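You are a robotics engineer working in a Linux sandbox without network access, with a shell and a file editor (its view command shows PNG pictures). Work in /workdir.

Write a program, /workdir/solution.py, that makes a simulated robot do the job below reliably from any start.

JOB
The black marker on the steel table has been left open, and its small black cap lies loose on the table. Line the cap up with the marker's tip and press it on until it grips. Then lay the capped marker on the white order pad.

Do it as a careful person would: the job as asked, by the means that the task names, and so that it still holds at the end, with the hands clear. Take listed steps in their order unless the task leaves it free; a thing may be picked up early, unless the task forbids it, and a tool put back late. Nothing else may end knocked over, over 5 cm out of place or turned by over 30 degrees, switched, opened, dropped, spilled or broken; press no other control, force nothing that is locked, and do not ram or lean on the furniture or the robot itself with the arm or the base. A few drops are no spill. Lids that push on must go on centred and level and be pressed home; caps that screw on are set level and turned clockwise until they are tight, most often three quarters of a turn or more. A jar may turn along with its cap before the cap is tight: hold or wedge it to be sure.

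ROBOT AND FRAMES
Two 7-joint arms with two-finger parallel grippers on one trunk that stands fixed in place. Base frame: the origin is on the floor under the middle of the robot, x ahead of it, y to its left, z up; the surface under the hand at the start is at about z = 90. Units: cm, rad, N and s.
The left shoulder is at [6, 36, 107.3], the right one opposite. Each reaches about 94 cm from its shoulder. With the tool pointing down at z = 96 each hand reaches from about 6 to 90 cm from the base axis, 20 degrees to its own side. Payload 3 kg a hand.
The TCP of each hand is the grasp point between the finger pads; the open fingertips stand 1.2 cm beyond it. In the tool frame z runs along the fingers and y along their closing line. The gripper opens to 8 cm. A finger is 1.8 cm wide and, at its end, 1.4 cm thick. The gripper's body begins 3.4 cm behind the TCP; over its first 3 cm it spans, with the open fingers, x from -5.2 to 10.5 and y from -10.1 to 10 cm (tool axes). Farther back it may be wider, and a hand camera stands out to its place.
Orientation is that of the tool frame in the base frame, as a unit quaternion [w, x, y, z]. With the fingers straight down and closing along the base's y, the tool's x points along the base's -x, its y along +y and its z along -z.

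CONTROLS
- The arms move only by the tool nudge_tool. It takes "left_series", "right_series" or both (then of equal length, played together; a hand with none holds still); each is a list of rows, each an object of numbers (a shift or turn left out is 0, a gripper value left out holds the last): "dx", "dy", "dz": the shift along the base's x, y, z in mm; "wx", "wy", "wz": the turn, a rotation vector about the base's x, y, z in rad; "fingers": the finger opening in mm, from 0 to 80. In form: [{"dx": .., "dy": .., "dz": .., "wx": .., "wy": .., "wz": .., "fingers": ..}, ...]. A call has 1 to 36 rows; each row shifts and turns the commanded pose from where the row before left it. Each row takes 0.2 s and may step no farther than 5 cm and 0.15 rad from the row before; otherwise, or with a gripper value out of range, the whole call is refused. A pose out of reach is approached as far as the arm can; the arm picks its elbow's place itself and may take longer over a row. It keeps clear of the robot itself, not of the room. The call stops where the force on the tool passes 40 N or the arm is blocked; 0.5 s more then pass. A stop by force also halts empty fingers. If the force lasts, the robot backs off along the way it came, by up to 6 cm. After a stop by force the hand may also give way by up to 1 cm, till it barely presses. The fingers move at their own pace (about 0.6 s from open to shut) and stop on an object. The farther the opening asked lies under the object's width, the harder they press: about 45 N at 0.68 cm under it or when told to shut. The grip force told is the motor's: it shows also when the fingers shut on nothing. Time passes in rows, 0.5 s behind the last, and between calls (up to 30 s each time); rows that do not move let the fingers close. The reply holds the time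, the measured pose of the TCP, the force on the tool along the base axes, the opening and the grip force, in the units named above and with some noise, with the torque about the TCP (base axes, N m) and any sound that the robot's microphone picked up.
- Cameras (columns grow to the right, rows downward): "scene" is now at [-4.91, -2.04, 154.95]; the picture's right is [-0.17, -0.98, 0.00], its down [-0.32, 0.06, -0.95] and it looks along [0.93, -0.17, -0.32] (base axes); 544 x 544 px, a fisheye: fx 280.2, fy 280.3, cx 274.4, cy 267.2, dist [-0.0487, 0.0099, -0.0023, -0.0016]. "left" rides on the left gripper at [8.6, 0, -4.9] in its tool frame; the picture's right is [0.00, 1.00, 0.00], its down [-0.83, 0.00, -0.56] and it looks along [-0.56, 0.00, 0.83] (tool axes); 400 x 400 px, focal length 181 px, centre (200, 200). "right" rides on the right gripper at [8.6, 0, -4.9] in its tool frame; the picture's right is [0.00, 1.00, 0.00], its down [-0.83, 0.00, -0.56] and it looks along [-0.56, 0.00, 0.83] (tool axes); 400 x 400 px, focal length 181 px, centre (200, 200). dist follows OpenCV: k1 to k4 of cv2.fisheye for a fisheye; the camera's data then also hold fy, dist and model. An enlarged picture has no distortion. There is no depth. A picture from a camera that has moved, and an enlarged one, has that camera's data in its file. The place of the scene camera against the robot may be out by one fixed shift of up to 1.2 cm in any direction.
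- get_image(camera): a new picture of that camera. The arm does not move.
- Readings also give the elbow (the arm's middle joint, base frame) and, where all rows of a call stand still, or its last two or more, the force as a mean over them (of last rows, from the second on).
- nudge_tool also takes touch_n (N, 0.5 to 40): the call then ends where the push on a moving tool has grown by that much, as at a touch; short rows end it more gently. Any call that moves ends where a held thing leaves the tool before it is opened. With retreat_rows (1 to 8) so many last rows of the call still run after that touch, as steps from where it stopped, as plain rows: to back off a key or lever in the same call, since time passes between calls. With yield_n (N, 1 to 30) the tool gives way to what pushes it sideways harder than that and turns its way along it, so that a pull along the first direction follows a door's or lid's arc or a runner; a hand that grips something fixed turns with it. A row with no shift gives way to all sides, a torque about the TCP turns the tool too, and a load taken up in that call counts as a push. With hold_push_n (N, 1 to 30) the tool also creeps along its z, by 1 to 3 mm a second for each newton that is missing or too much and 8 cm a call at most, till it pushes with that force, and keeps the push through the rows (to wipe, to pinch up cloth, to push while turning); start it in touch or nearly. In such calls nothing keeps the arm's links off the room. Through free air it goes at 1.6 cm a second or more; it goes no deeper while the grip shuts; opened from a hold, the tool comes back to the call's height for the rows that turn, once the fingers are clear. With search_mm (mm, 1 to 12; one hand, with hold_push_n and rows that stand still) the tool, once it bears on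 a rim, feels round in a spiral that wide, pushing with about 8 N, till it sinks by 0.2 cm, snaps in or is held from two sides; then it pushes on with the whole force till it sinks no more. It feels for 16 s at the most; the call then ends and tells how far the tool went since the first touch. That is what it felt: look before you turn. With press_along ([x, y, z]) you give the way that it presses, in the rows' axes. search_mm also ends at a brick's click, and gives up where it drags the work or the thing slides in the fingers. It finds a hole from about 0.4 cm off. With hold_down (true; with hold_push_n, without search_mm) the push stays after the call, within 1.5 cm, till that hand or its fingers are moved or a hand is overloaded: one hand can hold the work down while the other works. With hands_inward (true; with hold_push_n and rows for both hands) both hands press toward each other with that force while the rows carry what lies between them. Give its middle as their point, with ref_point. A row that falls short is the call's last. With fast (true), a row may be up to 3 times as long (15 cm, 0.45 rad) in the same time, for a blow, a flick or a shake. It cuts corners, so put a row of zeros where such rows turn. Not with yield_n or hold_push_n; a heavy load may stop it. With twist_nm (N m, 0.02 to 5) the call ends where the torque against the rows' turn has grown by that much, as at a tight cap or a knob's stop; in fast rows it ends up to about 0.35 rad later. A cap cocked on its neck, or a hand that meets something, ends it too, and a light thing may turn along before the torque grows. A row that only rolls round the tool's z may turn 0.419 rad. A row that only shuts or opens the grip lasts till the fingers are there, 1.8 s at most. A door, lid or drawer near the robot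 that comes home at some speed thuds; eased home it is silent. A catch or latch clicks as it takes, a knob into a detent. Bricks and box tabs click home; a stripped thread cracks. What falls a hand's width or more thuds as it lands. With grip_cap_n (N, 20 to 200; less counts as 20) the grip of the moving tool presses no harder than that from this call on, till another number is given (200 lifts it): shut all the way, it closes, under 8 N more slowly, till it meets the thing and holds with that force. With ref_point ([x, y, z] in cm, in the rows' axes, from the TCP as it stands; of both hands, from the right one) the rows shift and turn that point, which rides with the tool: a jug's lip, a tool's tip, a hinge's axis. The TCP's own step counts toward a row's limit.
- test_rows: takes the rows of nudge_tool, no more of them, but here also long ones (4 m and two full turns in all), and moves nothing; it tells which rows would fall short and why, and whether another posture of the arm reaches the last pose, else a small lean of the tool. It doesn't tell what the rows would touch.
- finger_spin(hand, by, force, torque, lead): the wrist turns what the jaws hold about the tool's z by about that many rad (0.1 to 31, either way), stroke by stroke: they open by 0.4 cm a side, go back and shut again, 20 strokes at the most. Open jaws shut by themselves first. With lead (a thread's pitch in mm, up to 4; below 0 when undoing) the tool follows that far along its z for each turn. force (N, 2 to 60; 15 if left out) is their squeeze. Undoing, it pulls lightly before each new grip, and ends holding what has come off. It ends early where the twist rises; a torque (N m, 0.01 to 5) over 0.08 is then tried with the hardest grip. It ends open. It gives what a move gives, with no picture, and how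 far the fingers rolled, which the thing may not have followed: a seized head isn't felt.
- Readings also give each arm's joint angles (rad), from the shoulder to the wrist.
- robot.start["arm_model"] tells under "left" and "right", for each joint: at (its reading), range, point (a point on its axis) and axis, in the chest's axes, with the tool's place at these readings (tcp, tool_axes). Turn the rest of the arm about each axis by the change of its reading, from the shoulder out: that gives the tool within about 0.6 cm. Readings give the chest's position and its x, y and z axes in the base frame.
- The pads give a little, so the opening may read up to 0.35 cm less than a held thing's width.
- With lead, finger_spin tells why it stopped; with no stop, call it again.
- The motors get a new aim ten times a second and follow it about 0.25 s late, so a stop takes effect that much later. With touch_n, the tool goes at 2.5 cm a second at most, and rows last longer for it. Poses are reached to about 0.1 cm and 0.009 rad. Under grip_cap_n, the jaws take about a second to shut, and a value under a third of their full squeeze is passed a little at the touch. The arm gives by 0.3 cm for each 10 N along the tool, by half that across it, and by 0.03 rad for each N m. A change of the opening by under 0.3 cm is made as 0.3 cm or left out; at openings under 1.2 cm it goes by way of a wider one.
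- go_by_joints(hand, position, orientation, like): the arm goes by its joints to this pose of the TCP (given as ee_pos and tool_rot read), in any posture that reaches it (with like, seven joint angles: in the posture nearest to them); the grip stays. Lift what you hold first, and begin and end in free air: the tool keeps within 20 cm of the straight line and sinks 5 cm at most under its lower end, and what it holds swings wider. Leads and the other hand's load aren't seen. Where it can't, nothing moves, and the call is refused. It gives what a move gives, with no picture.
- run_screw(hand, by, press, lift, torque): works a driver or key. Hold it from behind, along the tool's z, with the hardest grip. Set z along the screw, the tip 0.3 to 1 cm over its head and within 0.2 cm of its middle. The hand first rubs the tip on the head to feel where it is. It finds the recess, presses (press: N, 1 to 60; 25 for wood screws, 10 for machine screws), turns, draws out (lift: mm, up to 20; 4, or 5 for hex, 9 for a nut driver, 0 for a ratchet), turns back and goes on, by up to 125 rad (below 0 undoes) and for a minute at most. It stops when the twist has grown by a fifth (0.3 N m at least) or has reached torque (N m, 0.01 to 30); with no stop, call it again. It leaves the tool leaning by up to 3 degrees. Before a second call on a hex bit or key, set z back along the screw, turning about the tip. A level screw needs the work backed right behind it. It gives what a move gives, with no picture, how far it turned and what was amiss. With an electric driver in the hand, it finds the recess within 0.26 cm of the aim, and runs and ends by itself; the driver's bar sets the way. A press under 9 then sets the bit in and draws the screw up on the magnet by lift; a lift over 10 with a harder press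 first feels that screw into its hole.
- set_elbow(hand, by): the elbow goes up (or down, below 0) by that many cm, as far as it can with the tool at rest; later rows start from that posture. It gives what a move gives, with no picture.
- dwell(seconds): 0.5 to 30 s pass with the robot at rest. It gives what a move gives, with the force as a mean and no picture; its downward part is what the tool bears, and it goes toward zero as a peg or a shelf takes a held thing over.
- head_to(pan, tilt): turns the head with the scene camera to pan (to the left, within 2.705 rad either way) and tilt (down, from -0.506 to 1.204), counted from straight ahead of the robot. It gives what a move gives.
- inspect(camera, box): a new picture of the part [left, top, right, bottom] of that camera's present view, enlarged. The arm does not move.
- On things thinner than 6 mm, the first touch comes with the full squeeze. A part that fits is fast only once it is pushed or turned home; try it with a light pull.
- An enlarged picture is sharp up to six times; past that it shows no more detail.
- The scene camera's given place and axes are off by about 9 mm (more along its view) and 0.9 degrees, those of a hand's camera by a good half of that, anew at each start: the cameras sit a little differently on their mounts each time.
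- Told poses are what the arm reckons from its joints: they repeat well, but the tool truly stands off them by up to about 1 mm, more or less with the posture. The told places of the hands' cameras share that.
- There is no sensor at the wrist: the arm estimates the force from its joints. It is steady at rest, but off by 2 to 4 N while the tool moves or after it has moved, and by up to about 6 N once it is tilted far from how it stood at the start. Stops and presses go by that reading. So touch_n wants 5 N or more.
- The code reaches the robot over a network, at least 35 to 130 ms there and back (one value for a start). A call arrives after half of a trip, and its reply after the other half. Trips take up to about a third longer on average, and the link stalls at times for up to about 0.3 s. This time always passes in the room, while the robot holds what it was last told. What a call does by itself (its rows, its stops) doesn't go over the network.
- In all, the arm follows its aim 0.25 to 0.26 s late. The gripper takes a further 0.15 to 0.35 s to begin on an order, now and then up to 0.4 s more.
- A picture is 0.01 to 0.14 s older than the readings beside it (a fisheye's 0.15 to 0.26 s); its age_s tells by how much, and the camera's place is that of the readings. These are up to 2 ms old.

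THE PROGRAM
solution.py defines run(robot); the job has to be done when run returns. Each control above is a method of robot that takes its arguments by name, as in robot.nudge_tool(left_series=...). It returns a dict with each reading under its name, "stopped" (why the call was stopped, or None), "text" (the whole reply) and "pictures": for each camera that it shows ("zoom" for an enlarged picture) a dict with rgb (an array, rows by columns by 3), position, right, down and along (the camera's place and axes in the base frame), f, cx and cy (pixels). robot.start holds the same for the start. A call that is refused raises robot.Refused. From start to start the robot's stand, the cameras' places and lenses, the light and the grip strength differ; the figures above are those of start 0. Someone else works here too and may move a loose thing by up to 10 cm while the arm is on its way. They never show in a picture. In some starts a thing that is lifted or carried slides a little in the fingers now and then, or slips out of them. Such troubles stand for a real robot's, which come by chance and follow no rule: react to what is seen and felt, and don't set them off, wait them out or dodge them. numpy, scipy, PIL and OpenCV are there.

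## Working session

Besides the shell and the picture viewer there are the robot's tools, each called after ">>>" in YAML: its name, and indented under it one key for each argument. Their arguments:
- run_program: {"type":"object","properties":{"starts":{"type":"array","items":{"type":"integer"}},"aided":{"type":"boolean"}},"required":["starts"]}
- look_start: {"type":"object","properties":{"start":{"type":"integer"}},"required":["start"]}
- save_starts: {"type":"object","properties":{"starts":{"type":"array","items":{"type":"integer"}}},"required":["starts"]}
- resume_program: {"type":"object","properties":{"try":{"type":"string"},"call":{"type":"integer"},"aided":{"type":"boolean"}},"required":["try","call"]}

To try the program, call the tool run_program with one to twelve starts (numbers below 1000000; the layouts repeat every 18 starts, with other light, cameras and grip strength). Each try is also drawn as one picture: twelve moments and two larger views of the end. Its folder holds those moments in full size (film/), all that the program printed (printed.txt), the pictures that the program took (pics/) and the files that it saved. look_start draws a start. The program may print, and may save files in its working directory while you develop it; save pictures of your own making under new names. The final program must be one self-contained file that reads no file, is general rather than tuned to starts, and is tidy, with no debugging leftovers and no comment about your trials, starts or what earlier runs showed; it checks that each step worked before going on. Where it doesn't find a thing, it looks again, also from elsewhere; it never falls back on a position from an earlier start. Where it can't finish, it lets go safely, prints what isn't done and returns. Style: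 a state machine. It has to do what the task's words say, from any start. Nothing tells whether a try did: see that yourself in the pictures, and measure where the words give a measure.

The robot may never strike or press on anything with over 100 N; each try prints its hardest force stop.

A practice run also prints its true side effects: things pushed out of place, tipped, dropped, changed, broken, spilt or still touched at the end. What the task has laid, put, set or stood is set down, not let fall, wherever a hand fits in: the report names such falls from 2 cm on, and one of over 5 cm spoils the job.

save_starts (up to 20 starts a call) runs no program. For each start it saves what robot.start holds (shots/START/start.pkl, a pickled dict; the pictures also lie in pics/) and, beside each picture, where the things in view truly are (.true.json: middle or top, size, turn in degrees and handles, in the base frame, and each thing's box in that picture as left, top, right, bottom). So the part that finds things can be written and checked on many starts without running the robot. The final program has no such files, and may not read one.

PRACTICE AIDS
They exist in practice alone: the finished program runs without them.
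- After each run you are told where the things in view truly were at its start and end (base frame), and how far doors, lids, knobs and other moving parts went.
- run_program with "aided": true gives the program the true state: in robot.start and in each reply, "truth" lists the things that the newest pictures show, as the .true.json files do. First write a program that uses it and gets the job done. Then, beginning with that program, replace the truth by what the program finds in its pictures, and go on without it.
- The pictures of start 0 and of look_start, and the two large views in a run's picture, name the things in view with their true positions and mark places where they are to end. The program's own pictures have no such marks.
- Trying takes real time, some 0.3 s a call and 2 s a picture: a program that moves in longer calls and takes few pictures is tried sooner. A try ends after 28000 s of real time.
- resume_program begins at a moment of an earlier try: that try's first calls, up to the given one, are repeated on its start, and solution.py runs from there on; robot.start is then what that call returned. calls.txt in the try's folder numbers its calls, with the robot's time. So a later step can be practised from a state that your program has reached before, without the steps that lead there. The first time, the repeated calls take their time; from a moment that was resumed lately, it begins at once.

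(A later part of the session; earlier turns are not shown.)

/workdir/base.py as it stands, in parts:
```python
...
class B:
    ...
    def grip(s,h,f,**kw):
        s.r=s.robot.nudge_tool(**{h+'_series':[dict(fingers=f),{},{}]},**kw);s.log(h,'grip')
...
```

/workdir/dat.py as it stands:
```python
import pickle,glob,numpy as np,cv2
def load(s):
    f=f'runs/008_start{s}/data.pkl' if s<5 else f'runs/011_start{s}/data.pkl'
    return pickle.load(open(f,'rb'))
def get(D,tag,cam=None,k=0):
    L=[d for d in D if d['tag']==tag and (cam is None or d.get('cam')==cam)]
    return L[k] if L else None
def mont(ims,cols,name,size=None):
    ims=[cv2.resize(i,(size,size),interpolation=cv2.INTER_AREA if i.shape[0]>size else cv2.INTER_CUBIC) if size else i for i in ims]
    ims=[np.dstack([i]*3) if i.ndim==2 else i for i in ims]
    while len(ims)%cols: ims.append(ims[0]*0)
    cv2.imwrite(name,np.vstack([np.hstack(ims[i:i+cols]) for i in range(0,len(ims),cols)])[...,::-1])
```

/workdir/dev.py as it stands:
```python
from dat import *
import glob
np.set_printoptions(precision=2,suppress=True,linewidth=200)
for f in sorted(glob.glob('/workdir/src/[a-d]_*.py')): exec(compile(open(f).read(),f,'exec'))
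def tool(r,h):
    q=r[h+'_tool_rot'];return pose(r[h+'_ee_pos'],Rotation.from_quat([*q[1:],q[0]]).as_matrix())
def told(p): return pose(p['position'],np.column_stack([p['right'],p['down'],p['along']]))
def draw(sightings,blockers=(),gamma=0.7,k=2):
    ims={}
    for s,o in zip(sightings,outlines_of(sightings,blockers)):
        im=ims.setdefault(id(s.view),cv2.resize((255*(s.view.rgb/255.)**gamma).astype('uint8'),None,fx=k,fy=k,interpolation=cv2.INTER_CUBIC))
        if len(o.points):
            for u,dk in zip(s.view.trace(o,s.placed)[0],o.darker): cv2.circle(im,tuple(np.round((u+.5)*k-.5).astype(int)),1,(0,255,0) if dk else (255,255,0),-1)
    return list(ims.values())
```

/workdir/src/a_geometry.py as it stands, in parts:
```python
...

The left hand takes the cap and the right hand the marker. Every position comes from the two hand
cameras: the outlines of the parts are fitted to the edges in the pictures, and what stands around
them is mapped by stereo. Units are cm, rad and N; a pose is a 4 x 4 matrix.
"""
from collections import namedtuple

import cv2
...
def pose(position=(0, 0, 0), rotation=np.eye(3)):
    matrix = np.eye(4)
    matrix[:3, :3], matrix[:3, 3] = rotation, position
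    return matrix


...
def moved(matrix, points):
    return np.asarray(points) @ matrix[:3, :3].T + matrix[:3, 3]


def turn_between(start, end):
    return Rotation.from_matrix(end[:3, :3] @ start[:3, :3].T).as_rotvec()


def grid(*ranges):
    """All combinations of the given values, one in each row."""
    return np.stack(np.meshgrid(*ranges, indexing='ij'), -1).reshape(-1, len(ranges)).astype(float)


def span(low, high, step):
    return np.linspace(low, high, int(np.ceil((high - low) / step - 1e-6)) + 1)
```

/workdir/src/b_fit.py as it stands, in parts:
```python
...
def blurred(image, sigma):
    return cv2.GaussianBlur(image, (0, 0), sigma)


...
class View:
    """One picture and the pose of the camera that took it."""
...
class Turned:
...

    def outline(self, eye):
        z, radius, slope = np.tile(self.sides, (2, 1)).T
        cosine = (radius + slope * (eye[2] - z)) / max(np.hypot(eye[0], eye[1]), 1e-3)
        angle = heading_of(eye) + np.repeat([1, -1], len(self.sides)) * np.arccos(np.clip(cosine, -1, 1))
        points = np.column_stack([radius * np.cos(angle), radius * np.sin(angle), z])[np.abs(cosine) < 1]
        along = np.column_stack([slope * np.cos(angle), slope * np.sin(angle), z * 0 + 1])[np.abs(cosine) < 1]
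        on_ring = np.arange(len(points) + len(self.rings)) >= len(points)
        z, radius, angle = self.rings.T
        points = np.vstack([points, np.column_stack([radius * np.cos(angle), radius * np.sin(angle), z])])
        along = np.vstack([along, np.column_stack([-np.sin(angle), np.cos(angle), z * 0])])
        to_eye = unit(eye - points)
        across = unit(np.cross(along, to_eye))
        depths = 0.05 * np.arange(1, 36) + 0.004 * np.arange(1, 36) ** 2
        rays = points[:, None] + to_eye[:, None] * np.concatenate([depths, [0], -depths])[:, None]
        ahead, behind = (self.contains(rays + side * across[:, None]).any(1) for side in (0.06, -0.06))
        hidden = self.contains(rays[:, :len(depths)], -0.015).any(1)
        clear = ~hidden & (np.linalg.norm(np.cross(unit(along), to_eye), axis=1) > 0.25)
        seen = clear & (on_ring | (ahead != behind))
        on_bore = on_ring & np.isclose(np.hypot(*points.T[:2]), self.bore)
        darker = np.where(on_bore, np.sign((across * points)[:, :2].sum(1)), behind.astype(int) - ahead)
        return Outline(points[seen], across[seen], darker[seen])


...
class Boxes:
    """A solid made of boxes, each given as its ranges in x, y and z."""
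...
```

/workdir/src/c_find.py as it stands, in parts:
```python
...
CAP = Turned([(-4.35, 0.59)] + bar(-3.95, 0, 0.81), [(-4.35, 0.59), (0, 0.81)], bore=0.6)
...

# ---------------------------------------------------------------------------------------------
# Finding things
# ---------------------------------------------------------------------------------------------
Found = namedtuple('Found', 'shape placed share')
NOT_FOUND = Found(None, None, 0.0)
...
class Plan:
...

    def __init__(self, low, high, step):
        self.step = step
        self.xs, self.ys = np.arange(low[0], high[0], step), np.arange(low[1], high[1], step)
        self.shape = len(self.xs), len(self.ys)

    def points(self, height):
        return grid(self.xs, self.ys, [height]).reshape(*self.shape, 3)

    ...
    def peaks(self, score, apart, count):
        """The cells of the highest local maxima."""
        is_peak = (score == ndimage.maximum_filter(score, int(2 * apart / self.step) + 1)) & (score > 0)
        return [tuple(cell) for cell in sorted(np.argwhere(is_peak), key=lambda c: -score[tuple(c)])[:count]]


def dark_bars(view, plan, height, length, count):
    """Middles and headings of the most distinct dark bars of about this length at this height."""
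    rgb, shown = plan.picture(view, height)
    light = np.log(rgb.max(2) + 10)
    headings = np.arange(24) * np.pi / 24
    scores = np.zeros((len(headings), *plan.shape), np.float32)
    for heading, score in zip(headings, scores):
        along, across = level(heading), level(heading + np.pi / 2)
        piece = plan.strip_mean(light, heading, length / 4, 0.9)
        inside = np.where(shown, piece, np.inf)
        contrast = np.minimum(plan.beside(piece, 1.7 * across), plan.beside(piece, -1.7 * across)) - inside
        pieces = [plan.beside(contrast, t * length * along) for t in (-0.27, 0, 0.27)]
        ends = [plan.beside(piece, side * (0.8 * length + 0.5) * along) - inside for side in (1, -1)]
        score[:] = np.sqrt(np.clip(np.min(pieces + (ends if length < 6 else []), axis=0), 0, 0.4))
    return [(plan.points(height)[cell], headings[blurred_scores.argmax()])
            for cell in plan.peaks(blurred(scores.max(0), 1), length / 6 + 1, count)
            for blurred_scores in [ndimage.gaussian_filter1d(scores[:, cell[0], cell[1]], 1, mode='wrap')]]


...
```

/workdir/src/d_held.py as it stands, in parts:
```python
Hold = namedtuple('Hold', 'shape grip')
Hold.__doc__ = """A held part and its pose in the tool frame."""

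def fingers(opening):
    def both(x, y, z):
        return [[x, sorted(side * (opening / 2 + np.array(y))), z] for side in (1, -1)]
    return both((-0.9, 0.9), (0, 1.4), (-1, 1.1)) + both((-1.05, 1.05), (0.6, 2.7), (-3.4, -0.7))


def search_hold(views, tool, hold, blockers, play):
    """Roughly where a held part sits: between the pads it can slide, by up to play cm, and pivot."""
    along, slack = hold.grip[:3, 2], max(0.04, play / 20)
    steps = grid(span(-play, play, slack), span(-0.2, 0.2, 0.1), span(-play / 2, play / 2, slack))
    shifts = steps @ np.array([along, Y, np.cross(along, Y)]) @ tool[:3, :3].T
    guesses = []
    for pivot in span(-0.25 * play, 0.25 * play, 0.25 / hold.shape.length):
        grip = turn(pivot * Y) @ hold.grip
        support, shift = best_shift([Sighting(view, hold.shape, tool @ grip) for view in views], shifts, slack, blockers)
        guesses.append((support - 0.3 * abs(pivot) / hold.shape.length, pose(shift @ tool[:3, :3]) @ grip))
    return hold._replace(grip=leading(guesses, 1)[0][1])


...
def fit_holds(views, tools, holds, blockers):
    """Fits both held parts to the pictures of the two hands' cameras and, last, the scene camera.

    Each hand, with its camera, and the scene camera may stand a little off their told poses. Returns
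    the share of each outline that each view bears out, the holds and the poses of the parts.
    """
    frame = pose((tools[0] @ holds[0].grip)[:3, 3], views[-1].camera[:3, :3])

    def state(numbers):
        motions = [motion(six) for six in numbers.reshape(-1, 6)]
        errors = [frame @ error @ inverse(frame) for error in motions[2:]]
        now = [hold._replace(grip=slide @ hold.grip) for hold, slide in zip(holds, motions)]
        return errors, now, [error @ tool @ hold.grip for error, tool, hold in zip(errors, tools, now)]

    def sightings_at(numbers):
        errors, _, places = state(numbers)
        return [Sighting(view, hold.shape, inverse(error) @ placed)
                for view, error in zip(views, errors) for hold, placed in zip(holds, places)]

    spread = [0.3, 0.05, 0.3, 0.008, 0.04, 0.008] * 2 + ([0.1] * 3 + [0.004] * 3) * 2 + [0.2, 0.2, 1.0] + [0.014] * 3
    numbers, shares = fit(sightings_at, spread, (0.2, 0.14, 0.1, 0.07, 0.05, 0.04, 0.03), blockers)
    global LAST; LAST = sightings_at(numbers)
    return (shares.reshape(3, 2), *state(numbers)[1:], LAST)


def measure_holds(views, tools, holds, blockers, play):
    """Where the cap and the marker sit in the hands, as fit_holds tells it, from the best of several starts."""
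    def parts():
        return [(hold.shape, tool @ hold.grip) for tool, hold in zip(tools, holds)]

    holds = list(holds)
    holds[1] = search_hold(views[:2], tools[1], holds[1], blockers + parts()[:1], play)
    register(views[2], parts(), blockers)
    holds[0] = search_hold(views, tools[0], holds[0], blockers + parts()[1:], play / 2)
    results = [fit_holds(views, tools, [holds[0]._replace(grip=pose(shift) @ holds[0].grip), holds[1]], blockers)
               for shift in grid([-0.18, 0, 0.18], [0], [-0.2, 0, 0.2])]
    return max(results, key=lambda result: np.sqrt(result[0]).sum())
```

```bash
cd /workdir; python - <<'E'
s=open('src/a_geometry.py').read()
s=s.replace('''The left hand takes the cap and the right hand the marker. Every position comes from the two hand
cameras: the outlines of the parts are fitted to the edges in the pictures, and what stands around
them is mapped by stereo. Units are cm, rad and N; a pose is a 4 x 4 matrix.
"""
from collections import namedtuple
''','''The left hand takes the cap and the right hand the marker. Every position comes from the cameras:
the outlines of the parts are fitted to the edges in the pictures, and what stands around them is
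mapped by stereo. The state machine is the class Job at the end.

Units are cm, rad and N; a pose is a 4 x 4 matrix.
"""
from collections import Counter, namedtuple
from enum import Enum, auto
from functools import lru_cache
''')
s=s.replace('''def grid(*ranges):''','''def near(one, other, distance, angle):
    return (np.linalg.norm(one[:3, 3] - other[:3, 3]) < distance
            and np.linalg.norm(turn_between(one, other)) < angle)


def grid(*ranges):''')
open('src/a_geometry.py','w').write(s)

s=open('src/b_fit.py').read()
s=s.replace('''    def outline(self, eye):
        z, radius, slope = np.tile''','''    def axis(self):
        return span(self.z[0], self.z[-1], 1.0)[:, None] * Z

    def distance(self, points):
        nearest = np.clip(points[..., 2:], self.z[0], self.z[-1]) * Z
        return np.linalg.norm(points - nearest, axis=-1) - self.radius.max()

    def outline(self, eye):
        z, radius, slope = np.tile''')
open('src/b_fit.py','w').write(s)

s=open('src/c_find.py').read()
s=s.replace('''    return [(plan.points(height)[cell], headings[blurred_scores.argmax()])
            for cell in plan.peaks(blurred(scores.max(0), 1), length / 6 + 1, count)
            for blurred_scores in [ndimage.gaussian_filter1d(scores[:, cell[0], cell[1]], 1, mode='wrap')]]
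''','''    best_headings = headings[ndimage.gaussian_filter1d(scores, 1, axis=0, mode='wrap').argmax(0)]
    return [(plan.points(height)[cell], best_headings[cell])
            for cell in plan.peaks(blurred(scores.max(0), 1), length / 6 + 1, count)]
''')
s=s.replace('''    def __init__(self, low, high, step):
        self.step = step
        self.xs, self.ys = np.arange(low[0], high[0], step), np.arange(low[1], high[1], step)
''','''    def __init__(self, middle, radius, step):
        self.step = step
        self.xs, self.ys = (np.arange(value - radius, value + radius, step) for value in middle[:2])
''')
open('src/c_find.py','w').write(s)

s=open('src/d_held.py').read()
s=s.replace('''    global LAST; LAST = sightings_at(numbers)
    return (shares.reshape(3, 2), *state(numbers)[1:], LAST)''','''    return (shares.reshape(3, 2), *state(numbers)[1:])''')
s=s.replace('''Hold = namedtuple''','''# ---------------------------------------------------------------------------------------------
# Measuring how the parts sit in the hands
# ---------------------------------------------------------------------------------------------
Hold = namedtuple''',1)
a=s.index('def fingers');b=s.index('def search_hold')
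s=s[:a]+s[b:]
s=s.replace('''    holds[0] = search_hold(views, tools[0], holds[0], blockers + parts()[1:], play / 2)
    results = [fit_holds(views, tools, [holds[0]._replace(grip=pose(shift) @ holds[0].grip), holds[1]], blockers)
               for shift in grid([-0.18, 0, 0.18], [0], [-0.2, 0, 0.2])]
''','''    sought = search_hold(views, tools[0], holds[0], blockers + parts()[1:], play / 2).grip
    unpivoted = pose(moved(sought, CAP.middle * Z), holds[0].grip[:3, :3]) @ pose(-CAP.middle * Z)
    shifts = grid([-0.18, 0, 0.18], [0], [-0.2, 0, 0.2])
    grips = [pose(shift) @ sought for shift in shifts] + [unpivoted, holds[0].grip]
    results = [fit_holds(views, tools, [Hold(CAP, grip), holds[1]], blockers) for grip in grips]
''')
open('src/d_held.py','w').write(s.rstrip()+'\n\n\n')
E
cat t_find2.py; grep -n "Plan(" t_*.py; python - <<'E'
import os;os.chdir('/workdir')
import pickle,numpy as np
C=pickle.load(open('cloud.pkl','rb'));print({k:(type(v),len(v),[np.shape(x) for x in v][:3]) for k,v in C.items()})
E
cat t_st.py
```

```text
from dev import *
import time,dev
CAL=pickle.load(open('cal.pkl','rb'))
_fn=dev.find_near;ALL=[]
def hook(*a,**k):
    f=_fn(*a,**k);ALL.append(f);return f
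dev.find_near=hook
for s in range(1,17):
    D=load(s);out=str(s);t0=time.time()
    for tag,h in (('markfar','right'),('marknear','right'),('capnear','left'),('end','right')):
        d=get(D,tag,k=-1)
        if d is None or 'marker' not in d['truth']: continue
        T=tool(d['r'],h);V=View(d['pic'],T@CAL[s,h]);bl=[(Boxes(fingers(4)),T)]
        c=np.array(d['truth']['marker' if h=='right' else 'marker cap']['centre']);plan=Plan(c-12,c+12,.25);ALL.clear()
        f=find_part(V,plan,[MARKER,CAPPED] if h=='right' else [CAP],bl)
        far=max([x.share for x in ALL if np.linalg.norm(middle_of(x)-c)>4]+[0])
        out+=f" | {(middle_of(f)-c).round(1)} "+' '.join(f"{x.share:.2f}{'C' if x.shape is CAPPED else 'S' if x.placed[2,2]<-.9 else ''}" for x in sorted(ALL,key=lambda x:-x.share)[:2])+f' ({far:.2f})'
    print(out,round(time.time()-t0))
t_dbg.py:4:    D=load(s);d=get(D,tag,h);T=tool(d['r'],h);view=View(d['pic'],T@CAL[s,h]);plan=Plan((45,-45),(100,45),.4)
t_dbg2.py:5:    t=d['truth']['marker'];c=np.array(t['centre']);plan=Plan(c-12,c+12,.25);print(V[0].noise,V[0].pixels_per_cm(c),t['yaw'])
t_find.py:4:plan=Plan((40,-45),(95,45),0.3)
t_find2.py:14:        c=np.array(d['truth']['marker' if h=='right' else 'marker cap']['centre']);plan=Plan(c-12,c+12,.25);ALL.clear()
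t_pad.py:14:        c=np.array(d['truth']['order pad']['centre']);plan=Plan((45,-45),(100,45),.4);ALL.clear()
{6: (<class 'list'>, 2, [(40993, 3), (39070, 3)]), 7: (<class 'list'>, 2, [(32144, 3), (29435, 3)]), 5: (<class 'list'>, 2, [(31905, 3), (27484, 3)]), 12: (<class 'list'>, 2, [(37959, 3), (27398, 3)])}
from dev import *
import time
ims=[];OUT={}
for s in (6,7,5,12):
    D=pickle.load(open(f'runs/012_start{s}/data.pkl','rb'));P=[];VV={}
    for h in ('left','right'):
        ds=[get(D,t,h) for t in ('fingerL','fingerR')];T=tool(ds[0]['r'],h)
        share,E=camera_error([View(d['pic'],told(d['pic'])) for d in ds],[8,8],T);M=inverse(T)@inverse(E)@told(ds[0]['pic'])
        V=[View(d['pic'],tool(d['r'],h)@M) for d in [get(D,'stereo',h,k) for k in (0,1,3,2,4)]];t0=time.time()
        P.append(stereo_points(V));print(s,h,len(P[-1]),round(time.time()-t0,1),[v.eye.round(1).tolist() for v in V[1:2]]);VV[h]=V
    OUT[s]=(P,VV)
    P=np.vstack(P);P=P[(P[:,2]>85)&(P[:,2]<125)];P=P[np.argsort(P[:,2])]
    im=np.zeros((560,800,3),'uint8');col=cv2.applyColorMap(np.clip((P[:,2]-87)*10,0,255).astype('uint8'),cv2.COLORMAP_TURBO)[:,0,::-1]
    for p,c in zip(P,col): cv2.circle(im,(int((50-p[1])*8),int((110-p[0])*8)),1,c.tolist(),-1)
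    for n,t in get(D,'stereo','right')['truth'].items():
        if n=='frosted bottle': cv2.circle(im,(int((50-t['centre'][1])*8),int((110-t['centre'][0])*8)),41,(255,255,255),1)
    ims.append(im)
mont(ims,2,'/tmp/a.png')
pickle.dump({s:o[0] for s,o in OUT.items()},open('cloud.pkl','wb'))
```

>>> run_program:
  starts: [3,2]
  aided: true

```text
start 3: the program ran to its end; ended at 439 s after 376 calls; force stops 0; side effects: none; picture: runs/015_start3/film.png
truly, at the start (base frame, cm): marker middle [69.3, -14.5, 90.7], turned -78.0 degrees; order pad middle [65.8, 6.8, 90.7], turned -66.0 degrees; back wall panel middle [65.4, -39.8, 92.5], turned to -0.1 degrees (shut 83.0, open 0.0); stiff spare blank middle [63.6, -41.1, 92.2], turned -62.0 degrees; stiff spare blank middle [63.6, -40.8, 92.0], turned -61.0 degrees; stiff spare blank middle [63.4, -40.9, 91.9], turned -62.0 degrees; corner tab middle [59.9, -29.0, 92.3], turned to -0.0 degrees (shut 89.0, open 0.0); corner tab middle [59.8, -28.5, 92.5], turned to 0.0 degrees (shut 89.0, open 0.0); blue-backed box blank middle [57.3, -44.0, 92.5], turned -63.0 degrees; corner tab middle [60.3, -28.8, 92.4], turned to -0.0 degrees (shut 89.0, open 0.0); corner tab middle [59.6, -28.9, 92.3], turned to 0.0 degrees (shut 89.0, open 0.0); corner tab middle [60.0, -28.5, 92.5], turned to -0.0 degrees (shut 89.0, open 0.0); side wall panel middle [52.1, -33.1, 92.4], turned to -0.0 degrees (shut 80.0, open 0.0); side wall panel middle [51.8, -32.8, 92.5], turned to -0.0 degrees (shut 80.0, open 0.0); side wall panel middle [51.6, -32.9, 92.5], turned to -0.0 degrees (shut 80.0, open 0.0); side wall panel middle [51.7, -33.2, 92.3], turned to -0.0 degrees (shut 80.0, open 0.0)
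truly, at the end (base frame, cm): marker middle [69.3, -14.5, 90.7], turned -78.0 degrees; order pad middle [65.8, 6.8, 90.7], turned -66.0 degrees; bottle cap middle [75.9, -3.3, 108.5], turned -70.0 degrees; corner tab middle [59.8, -28.5, 92.5], turned to 0.0 degrees (shut 89.0, open 0.0); side wall panel middle [51.6, -32.9, 92.5], turned to -0.0 degrees (shut 80.0, open 0.0); side wall panel middle [51.8, -32.8, 92.5], turned to -0.0 degrees (shut 80.0, open 0.0); side wall panel middle [51.5, -33.4, 92.3], turned to 0.0 degrees (shut 80.0, open 0.0); lid side flap middle [67.7, -24.8, 92.5], turned to -0.0 degrees (shut 101.0, open 0.0); lid side flap middle [68.5, 20.8, 96.5], turned to 99.4 degrees (shut 104.0, open 0.0); frosted bottle middle [75.9, -3.3, 99.4], turned -70.0 degrees; marker cap middle [62.1, -11.0, 92.1], turned -90.0 degrees; corner tab middle [43.5, -36.7, 92.5], turned to 0.0 degrees (shut 89.0, open 0.0); corner tab middle [43.7, -37.1, 92.4], turned to 0.0 degrees (shut 89.0, open 0.0); corner tab middle [43.3, -37.0, 92.5], turned to 0.0 degrees (shut 89.0, open 0.0); corner tab middle [43.2, -37.5, 92.3], turned to 0.0 degrees (shut 89.0, open 0.0); back wall panel middle [65.4, -39.8, 92.5], turned to -0.1 degrees (shut 83.0, open 0.0)
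truly, parts that move: back wall panel turns from 83 (shut) to 0 (open) degrees: -0.1 at the start, -0.1 to -0.1 on the way, -0.1 at the end; corner tab turns from 89 (shut) to 0 (open) degrees: -0 at the start, -0 to -0 on the way, -0 at the end; corner tab turns from 89 (shut) to 0 (open) degrees: 0 at the start, 0 to 0 on the way, 0 at the end; corner tab turns from 89 (shut) to 0 (open) degrees: -0 at the start, -0 to -0 on the way, -0 at the end; corner tab turns from 89 (shut) to 0 (open) degrees: 0 at the start, 0 to 0 on the way, 0 at the end; corner tab turns from 89 (shut) to 0 (open) degrees: -0 at the start, -0 to -0 on the way, -0 at the end; side wall panel turns from 80 (shut) to 0 (open) degrees: -0 at the start, -0 to -0 on the way, -0 at the end; side wall panel turns from 80 (shut) to 0 (open) degrees: -0 at the start, -0 to -0 on the way, -0 at the end

start 2: the program ran to its end; ended at 314 s after 203 calls; force stops 0; side effects: none; picture: runs/015_start2/film.png
truly, at the start (base frame, cm): marker middle [69.3, -9.5, 90.7], turned -78.0 degrees; order pad middle [65.8, 11.8, 90.7], turned -66.0 degrees; side wall panel middle [51.8, -27.8, 92.5], turned to -0.0 degrees (shut 80.0, open 0.0); side wall panel middle [51.6, -27.9, 92.5], turned to -0.0 degrees (shut 80.0, open 0.0); corner tab middle [59.8, -23.5, 92.5], turned to 0.0 degrees (shut 89.0, open 0.0); corner tab middle [60.0, -23.5, 92.5], turned to -0.0 degrees (shut 89.0, open 0.0); side wall panel middle [51.5, -28.4, 92.3], turned to 0.0 degrees (shut 80.0, open 0.0); corner tab middle [43.5, -31.7, 92.5], turned to 0.0 degrees (shut 89.0, open 0.0); corner tab middle [43.7, -32.1, 92.4], turned to 0.0 degrees (shut 89.0, open 0.0); corner tab middle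 [43.3, -32.0, 92.5], turned to 0.0 degrees (shut 89.0, open 0.0); lid side flap middle [67.7, -19.8, 92.5], turned to -0.0 degrees (shut 101.0, open 0.0); corner tab middle [43.2, -32.5, 92.3], turned to 0.0 degrees (shut 89.0, open 0.0); lid side flap middle [67.6, -20.1, 92.3], turned to 0.0 degrees (shut 101.0, open 0.0); marker cap middle [62.1, -6.0, 92.1], turned -90.0 degrees; box lid middle [62.9, 33.2, 96.1], turned to 98.4 degrees (shut 98.0, open 0.0); blue-backed box blank middle [57.3, -39.0, 92.5], turned -63.0 degrees
truly, at the end (base frame, cm): marker middle [64.6, 11.7, 91.5], turned -101.0 degrees; order pad middle [65.9, 11.9, 90.7], turned -66.0 degrees; corner tab middle [43.3, -32.0, 92.5], turned to 0.0 degrees (shut 89.0, open 0.0); corner tab middle [43.5, -31.7, 92.5], turned to 0.0 degrees (shut 89.0, open 0.0); corner tab middle [43.2, -32.5, 92.3], turned to 0.0 degrees (shut 89.0, open 0.0); side wall panel middle [51.6, -27.9, 92.5], turned to -0.0 degrees (shut 80.0, open 0.0); side wall panel middle [51.8, -27.8, 92.5], turned to -0.0 degrees (shut 80.0, open 0.0); box lid middle [62.9, 33.2, 96.1], turned to 98.4 degrees (shut 98.0, open 0.0); front wall panel middle [49.1, -43.1, 92.5], turned to 0.0 degrees (shut 83.0, open 0.0); front wall panel middle [49.0, -43.5, 92.3], turned to 0.0 degrees (shut 83.0, open 0.0); blue-backed box blank middle [57.3, -39.0, 92.5], turned -63.0 degrees; fried-chicken box middle [65.8, 34.4, 95.9], turned -67.0 degrees; corner tab middle [59.8, -23.5, 92.5], turned to 0.0 degrees (shut 89.0, open 0.0); stiff spare blank middle [63.4, -35.9, 91.9], turned -62.0 degrees; stiff spare blank middle [63.6, -35.8, 92.0], turned -61.0 degrees; lid side flap middle [68.5, 25.8, 96.5], turned to 99.4 degrees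 (shut 104.0, open 0.0)
truly, parts that move: side wall panel turns from 80 (shut) to 0 (open) degrees: -0 at the start, -0 to -0 on the way, -0 at the end; side wall panel turns from 80 (shut) to 0 (open) degrees: -0 at the start, -0 to -0 on the way, -0 at the end; corner tab turns from 89 (shut) to 0 (open) degrees: 0 at the start, 0 to 0 on the way, 0 at the end; corner tab turns from 89 (shut) to 0 (open) degrees: -0 at the start, -0 to -0 on the way, -0 at the end; side wall panel turns from 80 (shut) to 0 (open) degrees: 0 at the start, 0 to 0 on the way, 0 at the end; corner tab turns from 89 (shut) to 0 (open) degrees: 0 at the start, 0 to 0 on the way, 0 at the end; corner tab turns from 89 (shut) to 0 (open) degrees: 0 at the start, 0 to 0 on the way, 0 at the end; corner tab turns from 89 (shut) to 0 (open) degrees: 0 at the start, 0 to 0 on the way, 0 at the end
```

```bash
cd /workdir; grep -v '^$' runs/015_start2/printed.txt | cut -c1-230; echo; grep -v '^$' runs/015_start3/printed.txt | cut -c1-200 | head -50
```

```text
  [6 #6] camera_error 0.75 (0.6s)
  [6 #8] camera_error 0.79 (0.4s)
  [6 #8] prepare ==> SURVEY (1.1s)
  [6 #9] find_pad pad [66.14 11.67 90.87] 24 sh 0.95 (0.6s)
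  [6 #10] find_parts MARKER [69.5  -9.61 91.24] 12 sh 0.95 | MARKER [ 89.26 -27.59  91.63] 30 sh 0.54 | MARKER [ 53.47 -17.29  90.29] 93 sh 0.52 (2.7s)
  [6 #11] find_parts MARKER [69.67 -9.52 90.68] 12 sh 0.71 | MARKER [ 61.73 -19.23  90.87] 18 sh 0.30 | MARKER [ 70.73 -17.63  91.15] 171 sh 0.20 (2.6s)
  [6 #12] find_parts MARKER [ 89.77 -38.05  88.04] 119 sh 0.52 | MARKER [100.08 -20.24  89.91] -9 sh 0.44 | MARKER [ 96.02 -22.6   91.64] 160 sh 0.31 (2.2s)
  [6 #13] find_parts MARKER [ 53.51 -18.76  90.49] -89 sh 0.46 | MARKER [ 59.17 -25.88  89.74] -65 sh 0.14 | MARKER [ 60.65 -12.06  90.66] -105 sh 0.07 (1.3s)
  [6 #14] find_parts MARKER [69.75 12.51 90.02] -66 sh 0.62 | MARKER [70.51 16.04 88.66] 114 sh 0.57 | MARKER [64.1   8.12 90.35] 23 sh 0.23 (2.1s)
  [6 #15] find_parts CAP [62.3  -6.1  92.28] stand sh 1.00 | CAP [ 63.81 -23.32  92.4 ] stand sh 0.99 | CAP [ 59.23 -25.5   93.27] stand sh 0.95 (1.9s)
  [6 #16] find_parts CAP [62.29 -6.07 92.11] stand sh 0.87 | CAP [63.26 -5.14 90.79] -135 sh 0.29 (0.4s)
  room front 53.8 74330
  [31 #31] survey ==> TAKE_CAP (23.1s)
  [42 #33] travel right [ 46. -33. 120.] r[0. 0. 0.] (0.0s)
  [48 #37] travel left [59.79 -6.06 98.8 ] r[0. 0. 0.] (0.0s)
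  [48 #37] hover left cost 0.0 [62.29 -6.06 93.3 ] r[0. 0. 0.] open 4.0 usable True clear 1.3 (0.1s)
  [48 #38] look_closely CAP [62.06 -5.94 92.11] stand sh 0.98 TRUE ker[69.3, -9.5, 90.7]-78.0/90 cap[62.1, -6.0, 92.1]-90.0/0 (0.1s)
  [49 #41] travel left [59.57 -5.95 98.8 ] r[0. 0. 0.] (0.0s)
  [49 #41] hover left cost 0.0 [62.07 -5.95 93.3 ] r[0. 0. 0.] open 4.0 usable True clear 1.4 (0.0s)
  [52 #43] look_closely CAP [62.11 -6.01 92.14] stand sh 0.99 TRUE ker[60.1, -10.7, 90.8]-78.0/90 cap[62.1, -6.0, 92.1]-90.0/0 (0.1s)
  [56 #45] pick_up left gap 1.74 F 35.1 grip [0.02 0.   3.43] [0. 0. 1.] (0.3s)
  [56 #45] take_cap ==> TAKE_MARKER (0.3s)
  [58 #49] travel left [58.8  15.48 98.  ] r[0. 0. 0.] (0.0s)
  [64 #54] travel right [ 61.46 -11.29  96.9 ] r[ 0.  0. 12.] (0.0s)
  [64 #54] hover right cost 14.1 [ 63.9  -10.76  91.4 ] r[ 0.  0. 12.] open 4.0 usable False clear 1.0 (0.3s)
  [64 #55] look_closely MARKER [67.16 -8.9  90.15] 16 sh 0.15 TRUE ker[60.1, -10.7, 90.8]-78.0/90 cap[58.9, 15.5, 96.8]-90.0/0 (0.3s)
  [66 #58] travel right [ 65.67  -9.52 114.  ] r[0. 0. 0.] (0.0s)
  [66 #59] find_parts MARKER [ 60.34 -10.75  90.62] 12 sh 0.90 | MARKER [ 93.04 -26.76  90.69] -162 sh 0.60 | MARKER [ 73.16 -18.36  86.74] 171 sh 0.54 (3.0s)
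  [66 #60] find_parts MARKER [ 60.37 -10.76  90.61] 12 sh 0.83 | MARKER [ 63.77 -18.67  91.02] -158 sh 0.37 | MARKER [66.47 -5.94 90.93] -138 sh 0.05 (1.9s)
  [74 #63] travel right [ 56.85 -11.52  96.9 ] r[ 0.  0. 12.] (0.0s)
  [74 #63] hover right cost 0.2 [ 59.29 -10.99  91.4 ] r[ 0.  0. 12.] open 4.0 usable True clear 1.1 (0.1s)
  [74 #64] look_closely MARKER [ 60.3  -10.67  90.75] 12 sh 0.79 TRUE ker[60.1, -10.7, 90.8]-78.0/90 cap[58.9, 15.5, 96.8]-90.0/0 (0.3s)
  [76 #67] travel right [ 56.78 -11.43  96.9 ] r[ 0.  0. 12.] (0.0s)
  [76 #67] hover right cost 0.2 [ 59.23 -10.91  91.4 ] r[ 0.  0. 12.] open 4.0 usable True clear 1.2 (0.1s)
  [79 #69] look_closely MARKER [ 60.23 -10.75  90.82] 12 sh 0.76 TRUE ker[60.1, -10.7, 90.8]-78.0/90 cap[58.9, 15.5, 96.8]-90.0/0 (0.3s)
  [83 #71] pick_up right gap 1.35 F 34.4 grip [-4.52  0.    0.66] [-1.  0. -0.] (6.1s)
  [83 #71] take_marker ==> LINE_UP (6.2s)
  [87 #81] travel right [ 61.8  -10.87  97.68] r[ 20. -20.  88.] (0.0s)
  [90 #83] travel left [ 61.83   4.74 104.29] r[-65.  -0.   0.] (0.0s)
  [92 #87] measure_holds sh [0.89 0.35 0.79 0.51 0.94 0.35] mouth [0.09 0.58 3.7 ] ang [ 0.1 -6.8] cap [ 0.01 -0.01  3.33] [0. 0. 1.] mk [-5.05 -0.02  0.71] [-0.99  0.01  0.12] (6.8s)
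  [102 #91] measure_holds sh [0.89 0.74 0.91 0.81 0.92 0.81] mouth [ 0.02 -0.59  5.39] ang [-0.1  6.1] cap [ 0.04 -0.    3.29] [-0.  0.  1.] mk [-4.18 -0.01  0.51] [-1.   -0.    0.01] (7.1s)
  [112 #95] measure_holds sh [0.91 0.38 0.75 0.6  0.94 0.38] mouth [-0.15  0.51  4.02] ang [ 1.1 -6.7] cap [-0.01 -0.01  3.34] [ 0. -0.  1.] mk [-4.71  0.01  0.7 ] [-0.99  0.01  0.12] (6.8s)
  [121 #99] measure_holds sh [0.89 0.72 0.95 0.8  0.95 0.8 ] mouth [ 0.12 -0.52  4.98] ang [-1.2  6.8] cap [ 0.03 -0.01  3.3 ] [-0.  0.  1.] mk [-4.12 -0.01  0.49] [-1.   -0.    0.01] (6.3s)
LINE_UP: the parts do not stay in line
  [132 #101] recover ==> LINE_UP (0.0s)
  [137 #113] travel left [58.8  13.07 98.  ] r[0. 0. 0.] (0.0s)
  [138 #115] travel right [ 61.79 -10.42  97.65] r[ 20. -20.  88.] (0.0s)
  [141 #117] travel left [ 61.85   4.63 104.23] r[-65.   0.  -0.] (0.0s)
  [143 #121] measure_holds sh [0.89 0.35 0.77 0.59 0.88 0.45] mouth [0.03 0.7  3.93] ang [ 1.1 -6.4] cap [-0.01 -0.01  3.36] [0. 0. 1.] mk [-4.41  0.01  0.65] [-0.99  0.01  0.11] (7.0s)
  [152 #125] measure_holds sh [0.91 0.67 0.92 0.84 0.91 0.76] mouth [ 0.05 -0.55  4.65] ang [-1.3  6.5] cap [ 0.04 -0.    3.31] [-0.  0.  1.] mk [-4.14 -0.01  0.5 ] [-1.   -0.    0.01] (6.7s)
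  [162 #129] measure_holds sh [0.96 0.76 0.78 0.79 0.91 0.78] mouth [-0.05  0.01  4.63] ang [0.7 0.2] cap [ 0.03 -0.01  3.33] [0.01 0.   1.  ] mk [-4.26 -0.    0.54] [-1. -0.  0.] (7.1s)
  [170 #130] line_up ==> PRESS (21.4s)
  [183 #141] measure_holds sh [0.82 0.69 0.79 0.87 0.9  0.74] mouth [-0.04 -0.07  2.18] ang [-0.3 -0. ] cap [ 0.03 -0.01  3.34] [0.01 0.   1.  ] mk [-4.12 -0.01  0.49] [-1.   -0.    0.01] (3.3s)
  [194 #146] push_cap 0.00 F 0.5 rel [-0.03  0.04  2.1 ] (0.0s)
  [195 #147] push_cap 0.85 F 0.6 rel [0.   0.02 1.29] (0.0s)
  [198 #148] call ['left_series'] stopped=None heard=snap (0.0s)
  [198 #148] push_cap 2.40 F 10.9 rel [-0.03 -0.03  0.07] (0.0s)
  [200 #149] push_cap 0.40 F 14.1 rel [-0.07 -0.05  0.06] (0.0s)
  [202 #150] push_cap 0.40 F 19.3 rel [-0.13 -0.06  0.06] (0.0s)
  [204 #151] push_cap -1.15 F 9.2 rel [-0.11 -0.01  0.07] (0.0s)
  [205 #152] push_cap -0.48 F 3.9 rel [-0.08 -0.03  0.05] (0.0s)
  [206 #153] push_cap -0.13 F 3.2 rel [-0.09 -0.02  0.05] (0.0s)
  [206 #153] press ==> RELEASE (3.5s)
  [210 #155] release ==> LAY_DOWN (0.0s)
  [214 #158] travel right [ 61.8  -13.33  98.  ] r[0. 0. 0.] (0.1s)
  [217 #161] travel left [ 62.14  11.67 114.  ] r[0. 0. 0.] (0.0s)
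  [217 #162] find_pad pad [65.79 11.9  90.77] 24 sh 0.96 (0.6s)
  [221 #164] travel left [ 46.  33. 120.] r[0. 0. 0.] (0.0s)
  [229 #172] travel right [63.66 11.81 96.02] r[ -0.  -0. -14.] (0.1s)
  [233 #174] call ['right_series'] stopped=stopped in row 6 (right hand): the force on the tool changed by as much as was asked; the commanded pose now lies on the row's line, as far along as the tool got heard=None (0.0s)
  [236 #176] let_go right CAPPED [65.01 11.53 91.74] -15 sh 1.00 (0.0s)
  [236 #176] lay_down ==> CHECK (1.4s)
  [240 #179] travel left [ 46.  33. 120.] r[0. 0. 0.] (0.0s)
  [242 #182] travel right [ 61.01  11.53 114.  ] r[0. 0. 0.] (0.0s)
  [242 #183] find_parts CAPPED [65.41 11.45 91.58] -15 sh 0.71 | MARKER [79.66 24.49 90.92] 57 sh 0.41 | CAPPED [79.75  6.98 90.82] -10 sh 0.36 (6.1s)
  [242 #184] find_parts CAPPED [65.46 11.5  91.49] 166 sh 0.63 | MARKER [79.53 24.2  90.96] -123 sh 0.51 | CAPPED [81.11 15.81 89.98] 160 sh 0.25 (6.1s)
  [242 #185] find_parts MARKER [79.19 24.19 91.48] 59 sh 0.35 | CAPPED [80.79 34.06 92.28] -140 sh 0.34 | CAPPED [80.34 24.87 90.41] 58 sh 0.31 (6.1s)
  [242 #186] find_parts MARKER [68.28 10.85 90.97] 165 sh 0.46 | CAPPED [80.75  6.82 91.21] -10 sh 0.30 | CAPPED [70.88  9.02 91.36] 165 sh 0.27 (6.0s)
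  [242 #187] find_parts MARKER [68.41 10.84 90.8 ] 166 sh 0.40 | CAPPED [81.01  6.79 90.82] 170 sh 0.30 | MARKER [76.02  7.71 92.24] -12 sh 0.27 (6.2s)
  [275 #190] travel right [ 55.01   3.53 119.  ] r[0. 0. 0.] (0.0s)
  [275 #191] find_parts CAPPED [65.28 11.42 91.83] -14 sh 0.77 | CAPPED [92.18 -6.33 92.52] 177 sh 0.53 | CAPPED [89.28 -5.94 93.69] -4 sh 0.52 (6.1s)
  [275 #192] find_parts CAPPED [65.29 11.45 91.9 ] -14 sh 0.74 | MARKER [82.06 15.78 91.29] 159 sh 0.37 | CAPPED [61.45 16.13 89.84] -155 sh 0.25 (6.0s)
  [275 #193] find_parts MARKER [92.47  0.09 90.26] 176 sh 0.51 | CAPPED [89.66 -5.73 94.64] 177 sh 0.39 | MARKER [98.81 -6.87 91.34] -4 sh 0.29 (6.1s)
  [275 #194] find_parts CAPPED [89.6  -5.71 94.7 ] 177 sh 0.37 | MARKER [99.13 -6.3  91.95] 176 sh 0.37 | CAPPED [93.43 -6.18 93.5 ] 177 sh 0.35 (6.2s)
  [275 #195] find_parts CAPPED [67.56 11.17 91.31] 166 sh 0.48 | MARKER [80.24 25.58 90.6 ] -124 sh 0.40 | CAPPED [87.09 12.6  91.48] 149 sh 0.30 (5.9s)
  [307 #197] travel left [ 46.  33. 120.] r[0. 0. 0.] (0.0s)
  [309 #200] travel right [ 61.79  11.9  114.  ] r[0. 0. 0.] (0.0s)
  [309 #201] find_pad pad [66.19 11.84 90.82] 24 sh 0.96 (0.5s)
  [314 #203] travel right [ 46. -33. 120.] r[0. 0. 0.] (0.1s)
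The capped marker lies on the order pad.
  [314 #203] check ==> END (62.0s)

  [5 #6] camera_error 0.82 (0.5s)
  [5 #8] camera_error 0.75 (0.4s)
  [5 #8] prepare ==> SURVEY (1.1s)
  [5 #9] find_pad pad [65.95  6.64 90.94] 25 sh 0.95 (0.6s)
  [5 #10] find_parts MARKER [ 69.25 -14.54  91.77] 12 sh 0.93 | MARKER [ 73.4  -22.67  88.61] -10 sh 0.65 | MARKER [ 60.69 -24.88  91.01] 28 sh 0.49 (2.6s)
  [5 #11] find_parts MARKER [ 69.58 -14.53  90.69] 12 sh 0.88 | MARKER [ 72.03 -22.28  89.88] -12 sh 0.41 | MARKER [81.85 -5.84 90.72] -163 sh 0.30 (2.5s)
  [5 #12] find_parts CAP [ 56.1  -27.95  89.43] -162 sh 0.72 | CAP [ 84.63 -36.91  92.06] 121 sh 0.66 | CAP [ 63.59 -23.1   92.1 ] stand sh 0.64 (1.7s)
  [5 #13] find_parts CAP [ 58.6  -26.34  90.28] -147 sh 0.56 | CAP [ 56.42 -27.29  92.65] stand sh 0.42 | CAP [ 59.13 -30.32  92.82] stand sh 0.36 (0.9s)
  [5 #14] find_parts CAP [ 90.27 -32.04  91.21] 19 sh 0.67 | CAP [ 77.04 -39.64  91.6 ] -63 sh 0.59 | CAP [ 85.9  -37.85  89.71] -80 sh 0.38 (1.5s)
  [5 #15] find_parts CAP [ 64.07 -23.63  90.68] 27 sh 0.60 | CAP [ 65.5  -22.97  92.65] stand sh 0.38 | CAP [ 62.87 -27.41  91.96] -44 sh 0.28 (0.7s)
  [5 #16] find_parts CAP [86.77  6.   91.21] 103 sh 0.49 | CAP [79.67  0.88 90.77] -116 sh 0.46 | CAP [78.28  0.57 92.08] stand sh 0.43 (1.9s)
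  room front 53.9 78563
  [28 #31] survey ==> TAKE_CAP (21.8s)
  [39 #33] travel right [ 46. -33. 120.] r[0. 0. 0.] (0.0s)
  [39 #34] call REACH left_seriesleft hand would fall short: row 3, 4, 5, 6, 7, 8 (row 3: the arm is stretched; short by 5.7 cm and 0.035 rad; no clear posture reaches the last pose f (0.0s)
  [39 #35] call REACH left_seriesleft hand would fall short: row 3, 4, 5, 6, 7, 8 (row 3: the arm is stretched; short by 5.7 cm and 0.035 rad; no clear posture reaches the last pose f (0.0s)
  [39 #36] call REACH left_seriesleft hand would fall short: row 3, 4, 5, 6, 7, 8 (row 3: the arm is stretched; short by 5.5 cm and 0.017 rad; no clear posture reaches the last pose f (0.0s)
  [39 #37] call REACH left_seriesleft hand would fall short: row 3, 4, 5, 6, 7, 8 (row 3: the arm is stretched; short by 6.0 cm and 0.035 rad; no clear posture reaches the last pose f (0.0s)
  [39 #38] call REACH left_seriesleft hand would fall short: row 3, 4, 5, 6, 7, 8 (row 3: the arm is stretched; short by 3.8 cm and 0.017 rad; no clear posture reaches the last pose f (0.0s)
  [39 #39] call REACH left_seriesleft hand would fall short: row 3, 4, 5, 6, 7, 8 (row 3: the arm is stretched; short by 5.5 cm and 0.017 rad; no clear posture reaches the last pose f (0.0s)
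  [39 #40] call REACH left_seriesleft hand would fall short: row 3, 4, 5, 6, 7, 8 (row 3: the arm is stretched; short by 6.0 cm and 0.035 rad; no clear posture reaches the last pose f (0.0s)
  [39 #41] call REACH left_seriesleft hand would fall short: row 3, 4, 5, 6, 7, 8 (row 3: the arm is stretched; short by 6.3 cm and 0.035 rad; no clear posture reaches the last pose f (0.0s)
  [39 #42] call REACH left_seriesleft hand would fall short: row 3, 4, 5, 6, 7, 8 (row 3: the arm is stretched; short by 3.8 cm and 0.017 rad; no clear posture reaches the last pose f (0.0s)
  [39 #43] call REACH left_seriesleft hand would fall short: row 3, 4, 5, 6, 7, 8 (row 3: the arm is stretched; short by 3.6 cm and 0.017 rad; no clear posture reaches the last pose f (0.0s)
  [39 #44] call REACH left_seriesleft hand would fall short: row 3, 4, 5, 6, 7, 8 (row 3: the arm is stretched; short by 4.2 cm and 0.017 rad; no clear posture reaches the last pose f (0.0s)
  [39 #45] call REACH left_seriesleft hand would fall short: row 3, 4, 5, 6, 7, 8 (row 3: the arm is stretched; short by 2.0 cm and 0.017 rad; no clear posture reaches the last pose f (0.0s)
  [39 #46] call REACH left_seriesleft hand would fall short: row 2, 3, 4, 5, 6, 7, 8 (row 2: the arm is stretched; short by 1.0 cm and 0.0 rad; no clear posture reaches the last pose  (0.0s)
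  [39 #47] call REACH left_seriesleft hand would fall short: row 3, 4, 5, 6, 7, 8 (row 3: the arm is stretched; short by 6.3 cm and 0.035 rad; no clear posture reaches the last pose f (0.0s)
  [39 #48] call REACH left_seriesleft hand would fall short: row 3, 4, 5, 6, 7, 8 (row 3: the arm is stretched; short by 3.6 cm and 0.017 rad; no clear posture reaches the last pose f (0.0s)
  [39 #49] call REACH left_seriesleft hand would fall short: row 3, 4, 5, 6, 7, 8 (row 3: the arm is stretched; short by 4.2 cm and 0.017 rad; no clear posture reaches the last pose f (0.0s)
  [39 #50] call REACH left_seriesleft hand would fall short: row 3, 4, 5, 6, 7, 8 (row 3: the arm is stretched; short by 2.0 cm and 0.017 rad; no clear posture reaches the last pose f (0.0s)
  [39 #51] call REACH left_seriesleft hand would fall short: row 2, 3, 4, 5, 6, 7, 8 (row 2: the arm is stretched; short by 1.0 cm and 0.0 rad; no clear posture reaches the last pose  (0.0s)
  [39 #52] call REACH left_seriesleft hand would fall short: row 3, 4, 5, 6, 7, 8 (row 3: the arm is stretched; short by 4.7 cm and 0.017 rad; no clear posture reaches the last pose f (0.0s)
  [39 #53] call REACH left_seriesleft hand would fall short: row 3, 4, 5, 6, 7, 8 (row 3: the arm is stretched; short by 1.9 cm and 0.017 rad; no clear posture reaches the last pose f (0.0s)
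  [39 #54] call REACH left_seriesleft hand would fall short: row 2, 3, 4, 5, 6, 7, 8 (row 2: the arm is stretched; short by 1.2 cm and 0.0 rad; no clear posture reaches the last pose  (0.0s)
  [39 #55] call REACH left_seriesleft hand would fall short: row 3, 4, 5, 6, 7, 8 (row 3: the arm is stretched; short by 0.8 cm and 0.0 rad; no clear posture reaches the last pose fro (0.0s)
  [39 #56] call REACH left_seriesleft hand would fall short: row 3, 4, 5, 6, 7, 8 (row 3: the arm is stretched; short by 4.7 cm and 0.017 rad; no clear posture reaches the last pose f (0.0s)
  [39 #57] call REACH left_seriesleft hand would fall short: row 4, 5, 6, 7, 8 (row 4: the arm is stretched; short by 7.6 cm and 0.07 rad; no clear posture reaches the last pose from  (0.0s)
  [39 #58] call REACH left_seriesleft hand would fall short: row 3, 4, 5, 6, 7, 8 (row 3: the arm is stretched; short by 1.9 cm and 0.017 rad; no clear posture reaches the last pose f (0.0s)
  [39 #59] call REACH left_seriesleft hand would fall short: row 2, 3, 4, 5, 6, 7, 8 (row 2: the arm is stretched; short by 0.8 cm and 0.0 rad; no clear posture reaches the last pose  (0.0s)
  [39 #60] call REACH left_seriesleft hand would fall short: row 3, 4, 5, 6, 7, 8 (row 3: the arm is stretched; short by 2.8 cm and 0.017 rad; no clear posture reaches the last pose f (0.0s)
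  [39 #61] call REACH left_seriesleft hand would fall short: row 2, 3, 4, 5, 6, 7, 8 (row 2: the arm is stretched; short by 1.2 cm and 0.0 rad; no clear posture reaches the last pose  (0.0s)
  [39 #62] call REACH left_seriesleft hand would fall short: row 3, 4, 5, 6, 7, 8 (row 3: the arm is stretched; short by 3.0 cm and 0.017 rad; no clear posture reaches the last pose f (0.0s)
  [39 #63] call REACH left_seriesleft hand would fall short: row 2, 3, 4, 5, 6, 7, 8 (row 2: the arm is stretched; short by 1.5 cm and 0.017 rad; no clear posture reaches the last pos (0.0s)
  [39 #64] call REACH left_seriesleft hand would fall short: row 4, 5, 6, 7, 8 (row 4: the arm is stretched; short by 7.6 cm and 0.07 rad; no clear posture reaches the last pose from  (0.0s)
  [39 #65] call REACH left_seriesleft hand would fall short: row 3, 4, 5, 6, 7, 8 (row 3: the arm is stretched; short by 1.0 cm and 0.0 rad; no clear posture reaches the last pose fro (0.0s)
  [39 #66] call REACH left_seriesleft hand would fall short: row 3, 4, 5, 6, 7, 8 (row 3: the arm is stretched; short by 1.4 cm and 0.017 rad; no clear posture reaches the last pose f (0.0s)
  [39 #67] call REACH left_seriesleft hand would fall short: row 3, 4, 5, 6, 7, 8 (row 3: the arm is stretched; short by 3.0 cm and 0.017 rad; no clear posture reaches the last pose f (0.0s)
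  [39 #68] call REACH left_seriesleft hand would fall short: row 2, 3, 4, 5, 6, 7, 8 (row 2: the arm is stretched; short by 1.5 cm and 0.017 rad; no clear posture reaches the last pos (0.0s)
  [39 #69] call REACH left_seriesleft hand would fall short: row 3, 4, 5, 6, 7, 8 (row 3: the arm is stretched; short by 1.4 cm and 0.017 rad; no clear posture reaches the last pose f (0.0s)
```

```bash
cd /workdir; cat >> dev.py <<'E'

def rl(run): return pickle.load(open(glob.glob(f'/workdir/runs/{run}/data.pkl')[0],'rb'))
def pic(L,n): return [d for d in L if d.get('n')==n and 'pic' in d][0]
def vw(d):
    if d['cam']=='scene': return View(d['pic'],told(d['pic']))
    return View(d['pic'],d['tools'][HANDS.index(d['cam'])]@d['mount'])
def blk(d): return [(Boxes(fingers(g+.1)+PALM),t) for g,t in zip(d['gaps'],d['tools'])]
def tru(d,name):
    t=d['truth'] or []
    if isinstance(t,dict): t=t['things']
    return next((x for x in t if x['name']==name),None)
E
python - <<'E'
import os;os.chdir('/workdir')
from dev import *
A,B=rl('015_start3'),rl('015_start2')
mont([pic(A,12)['pic']['rgb'],pic(A,14)['pic']['rgb'],pic(B,11)['pic']['rgb'],pic(B,184)['pic']['rgb'],pic(B,15)['pic']['rgb'],pic(B,64)['pic']['rgb']]+[pic(B,n)['pic']['rgb'] for n in (85,86,87)],3,'/tmp/a.png',420)
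E
```

```text
(no output)
```

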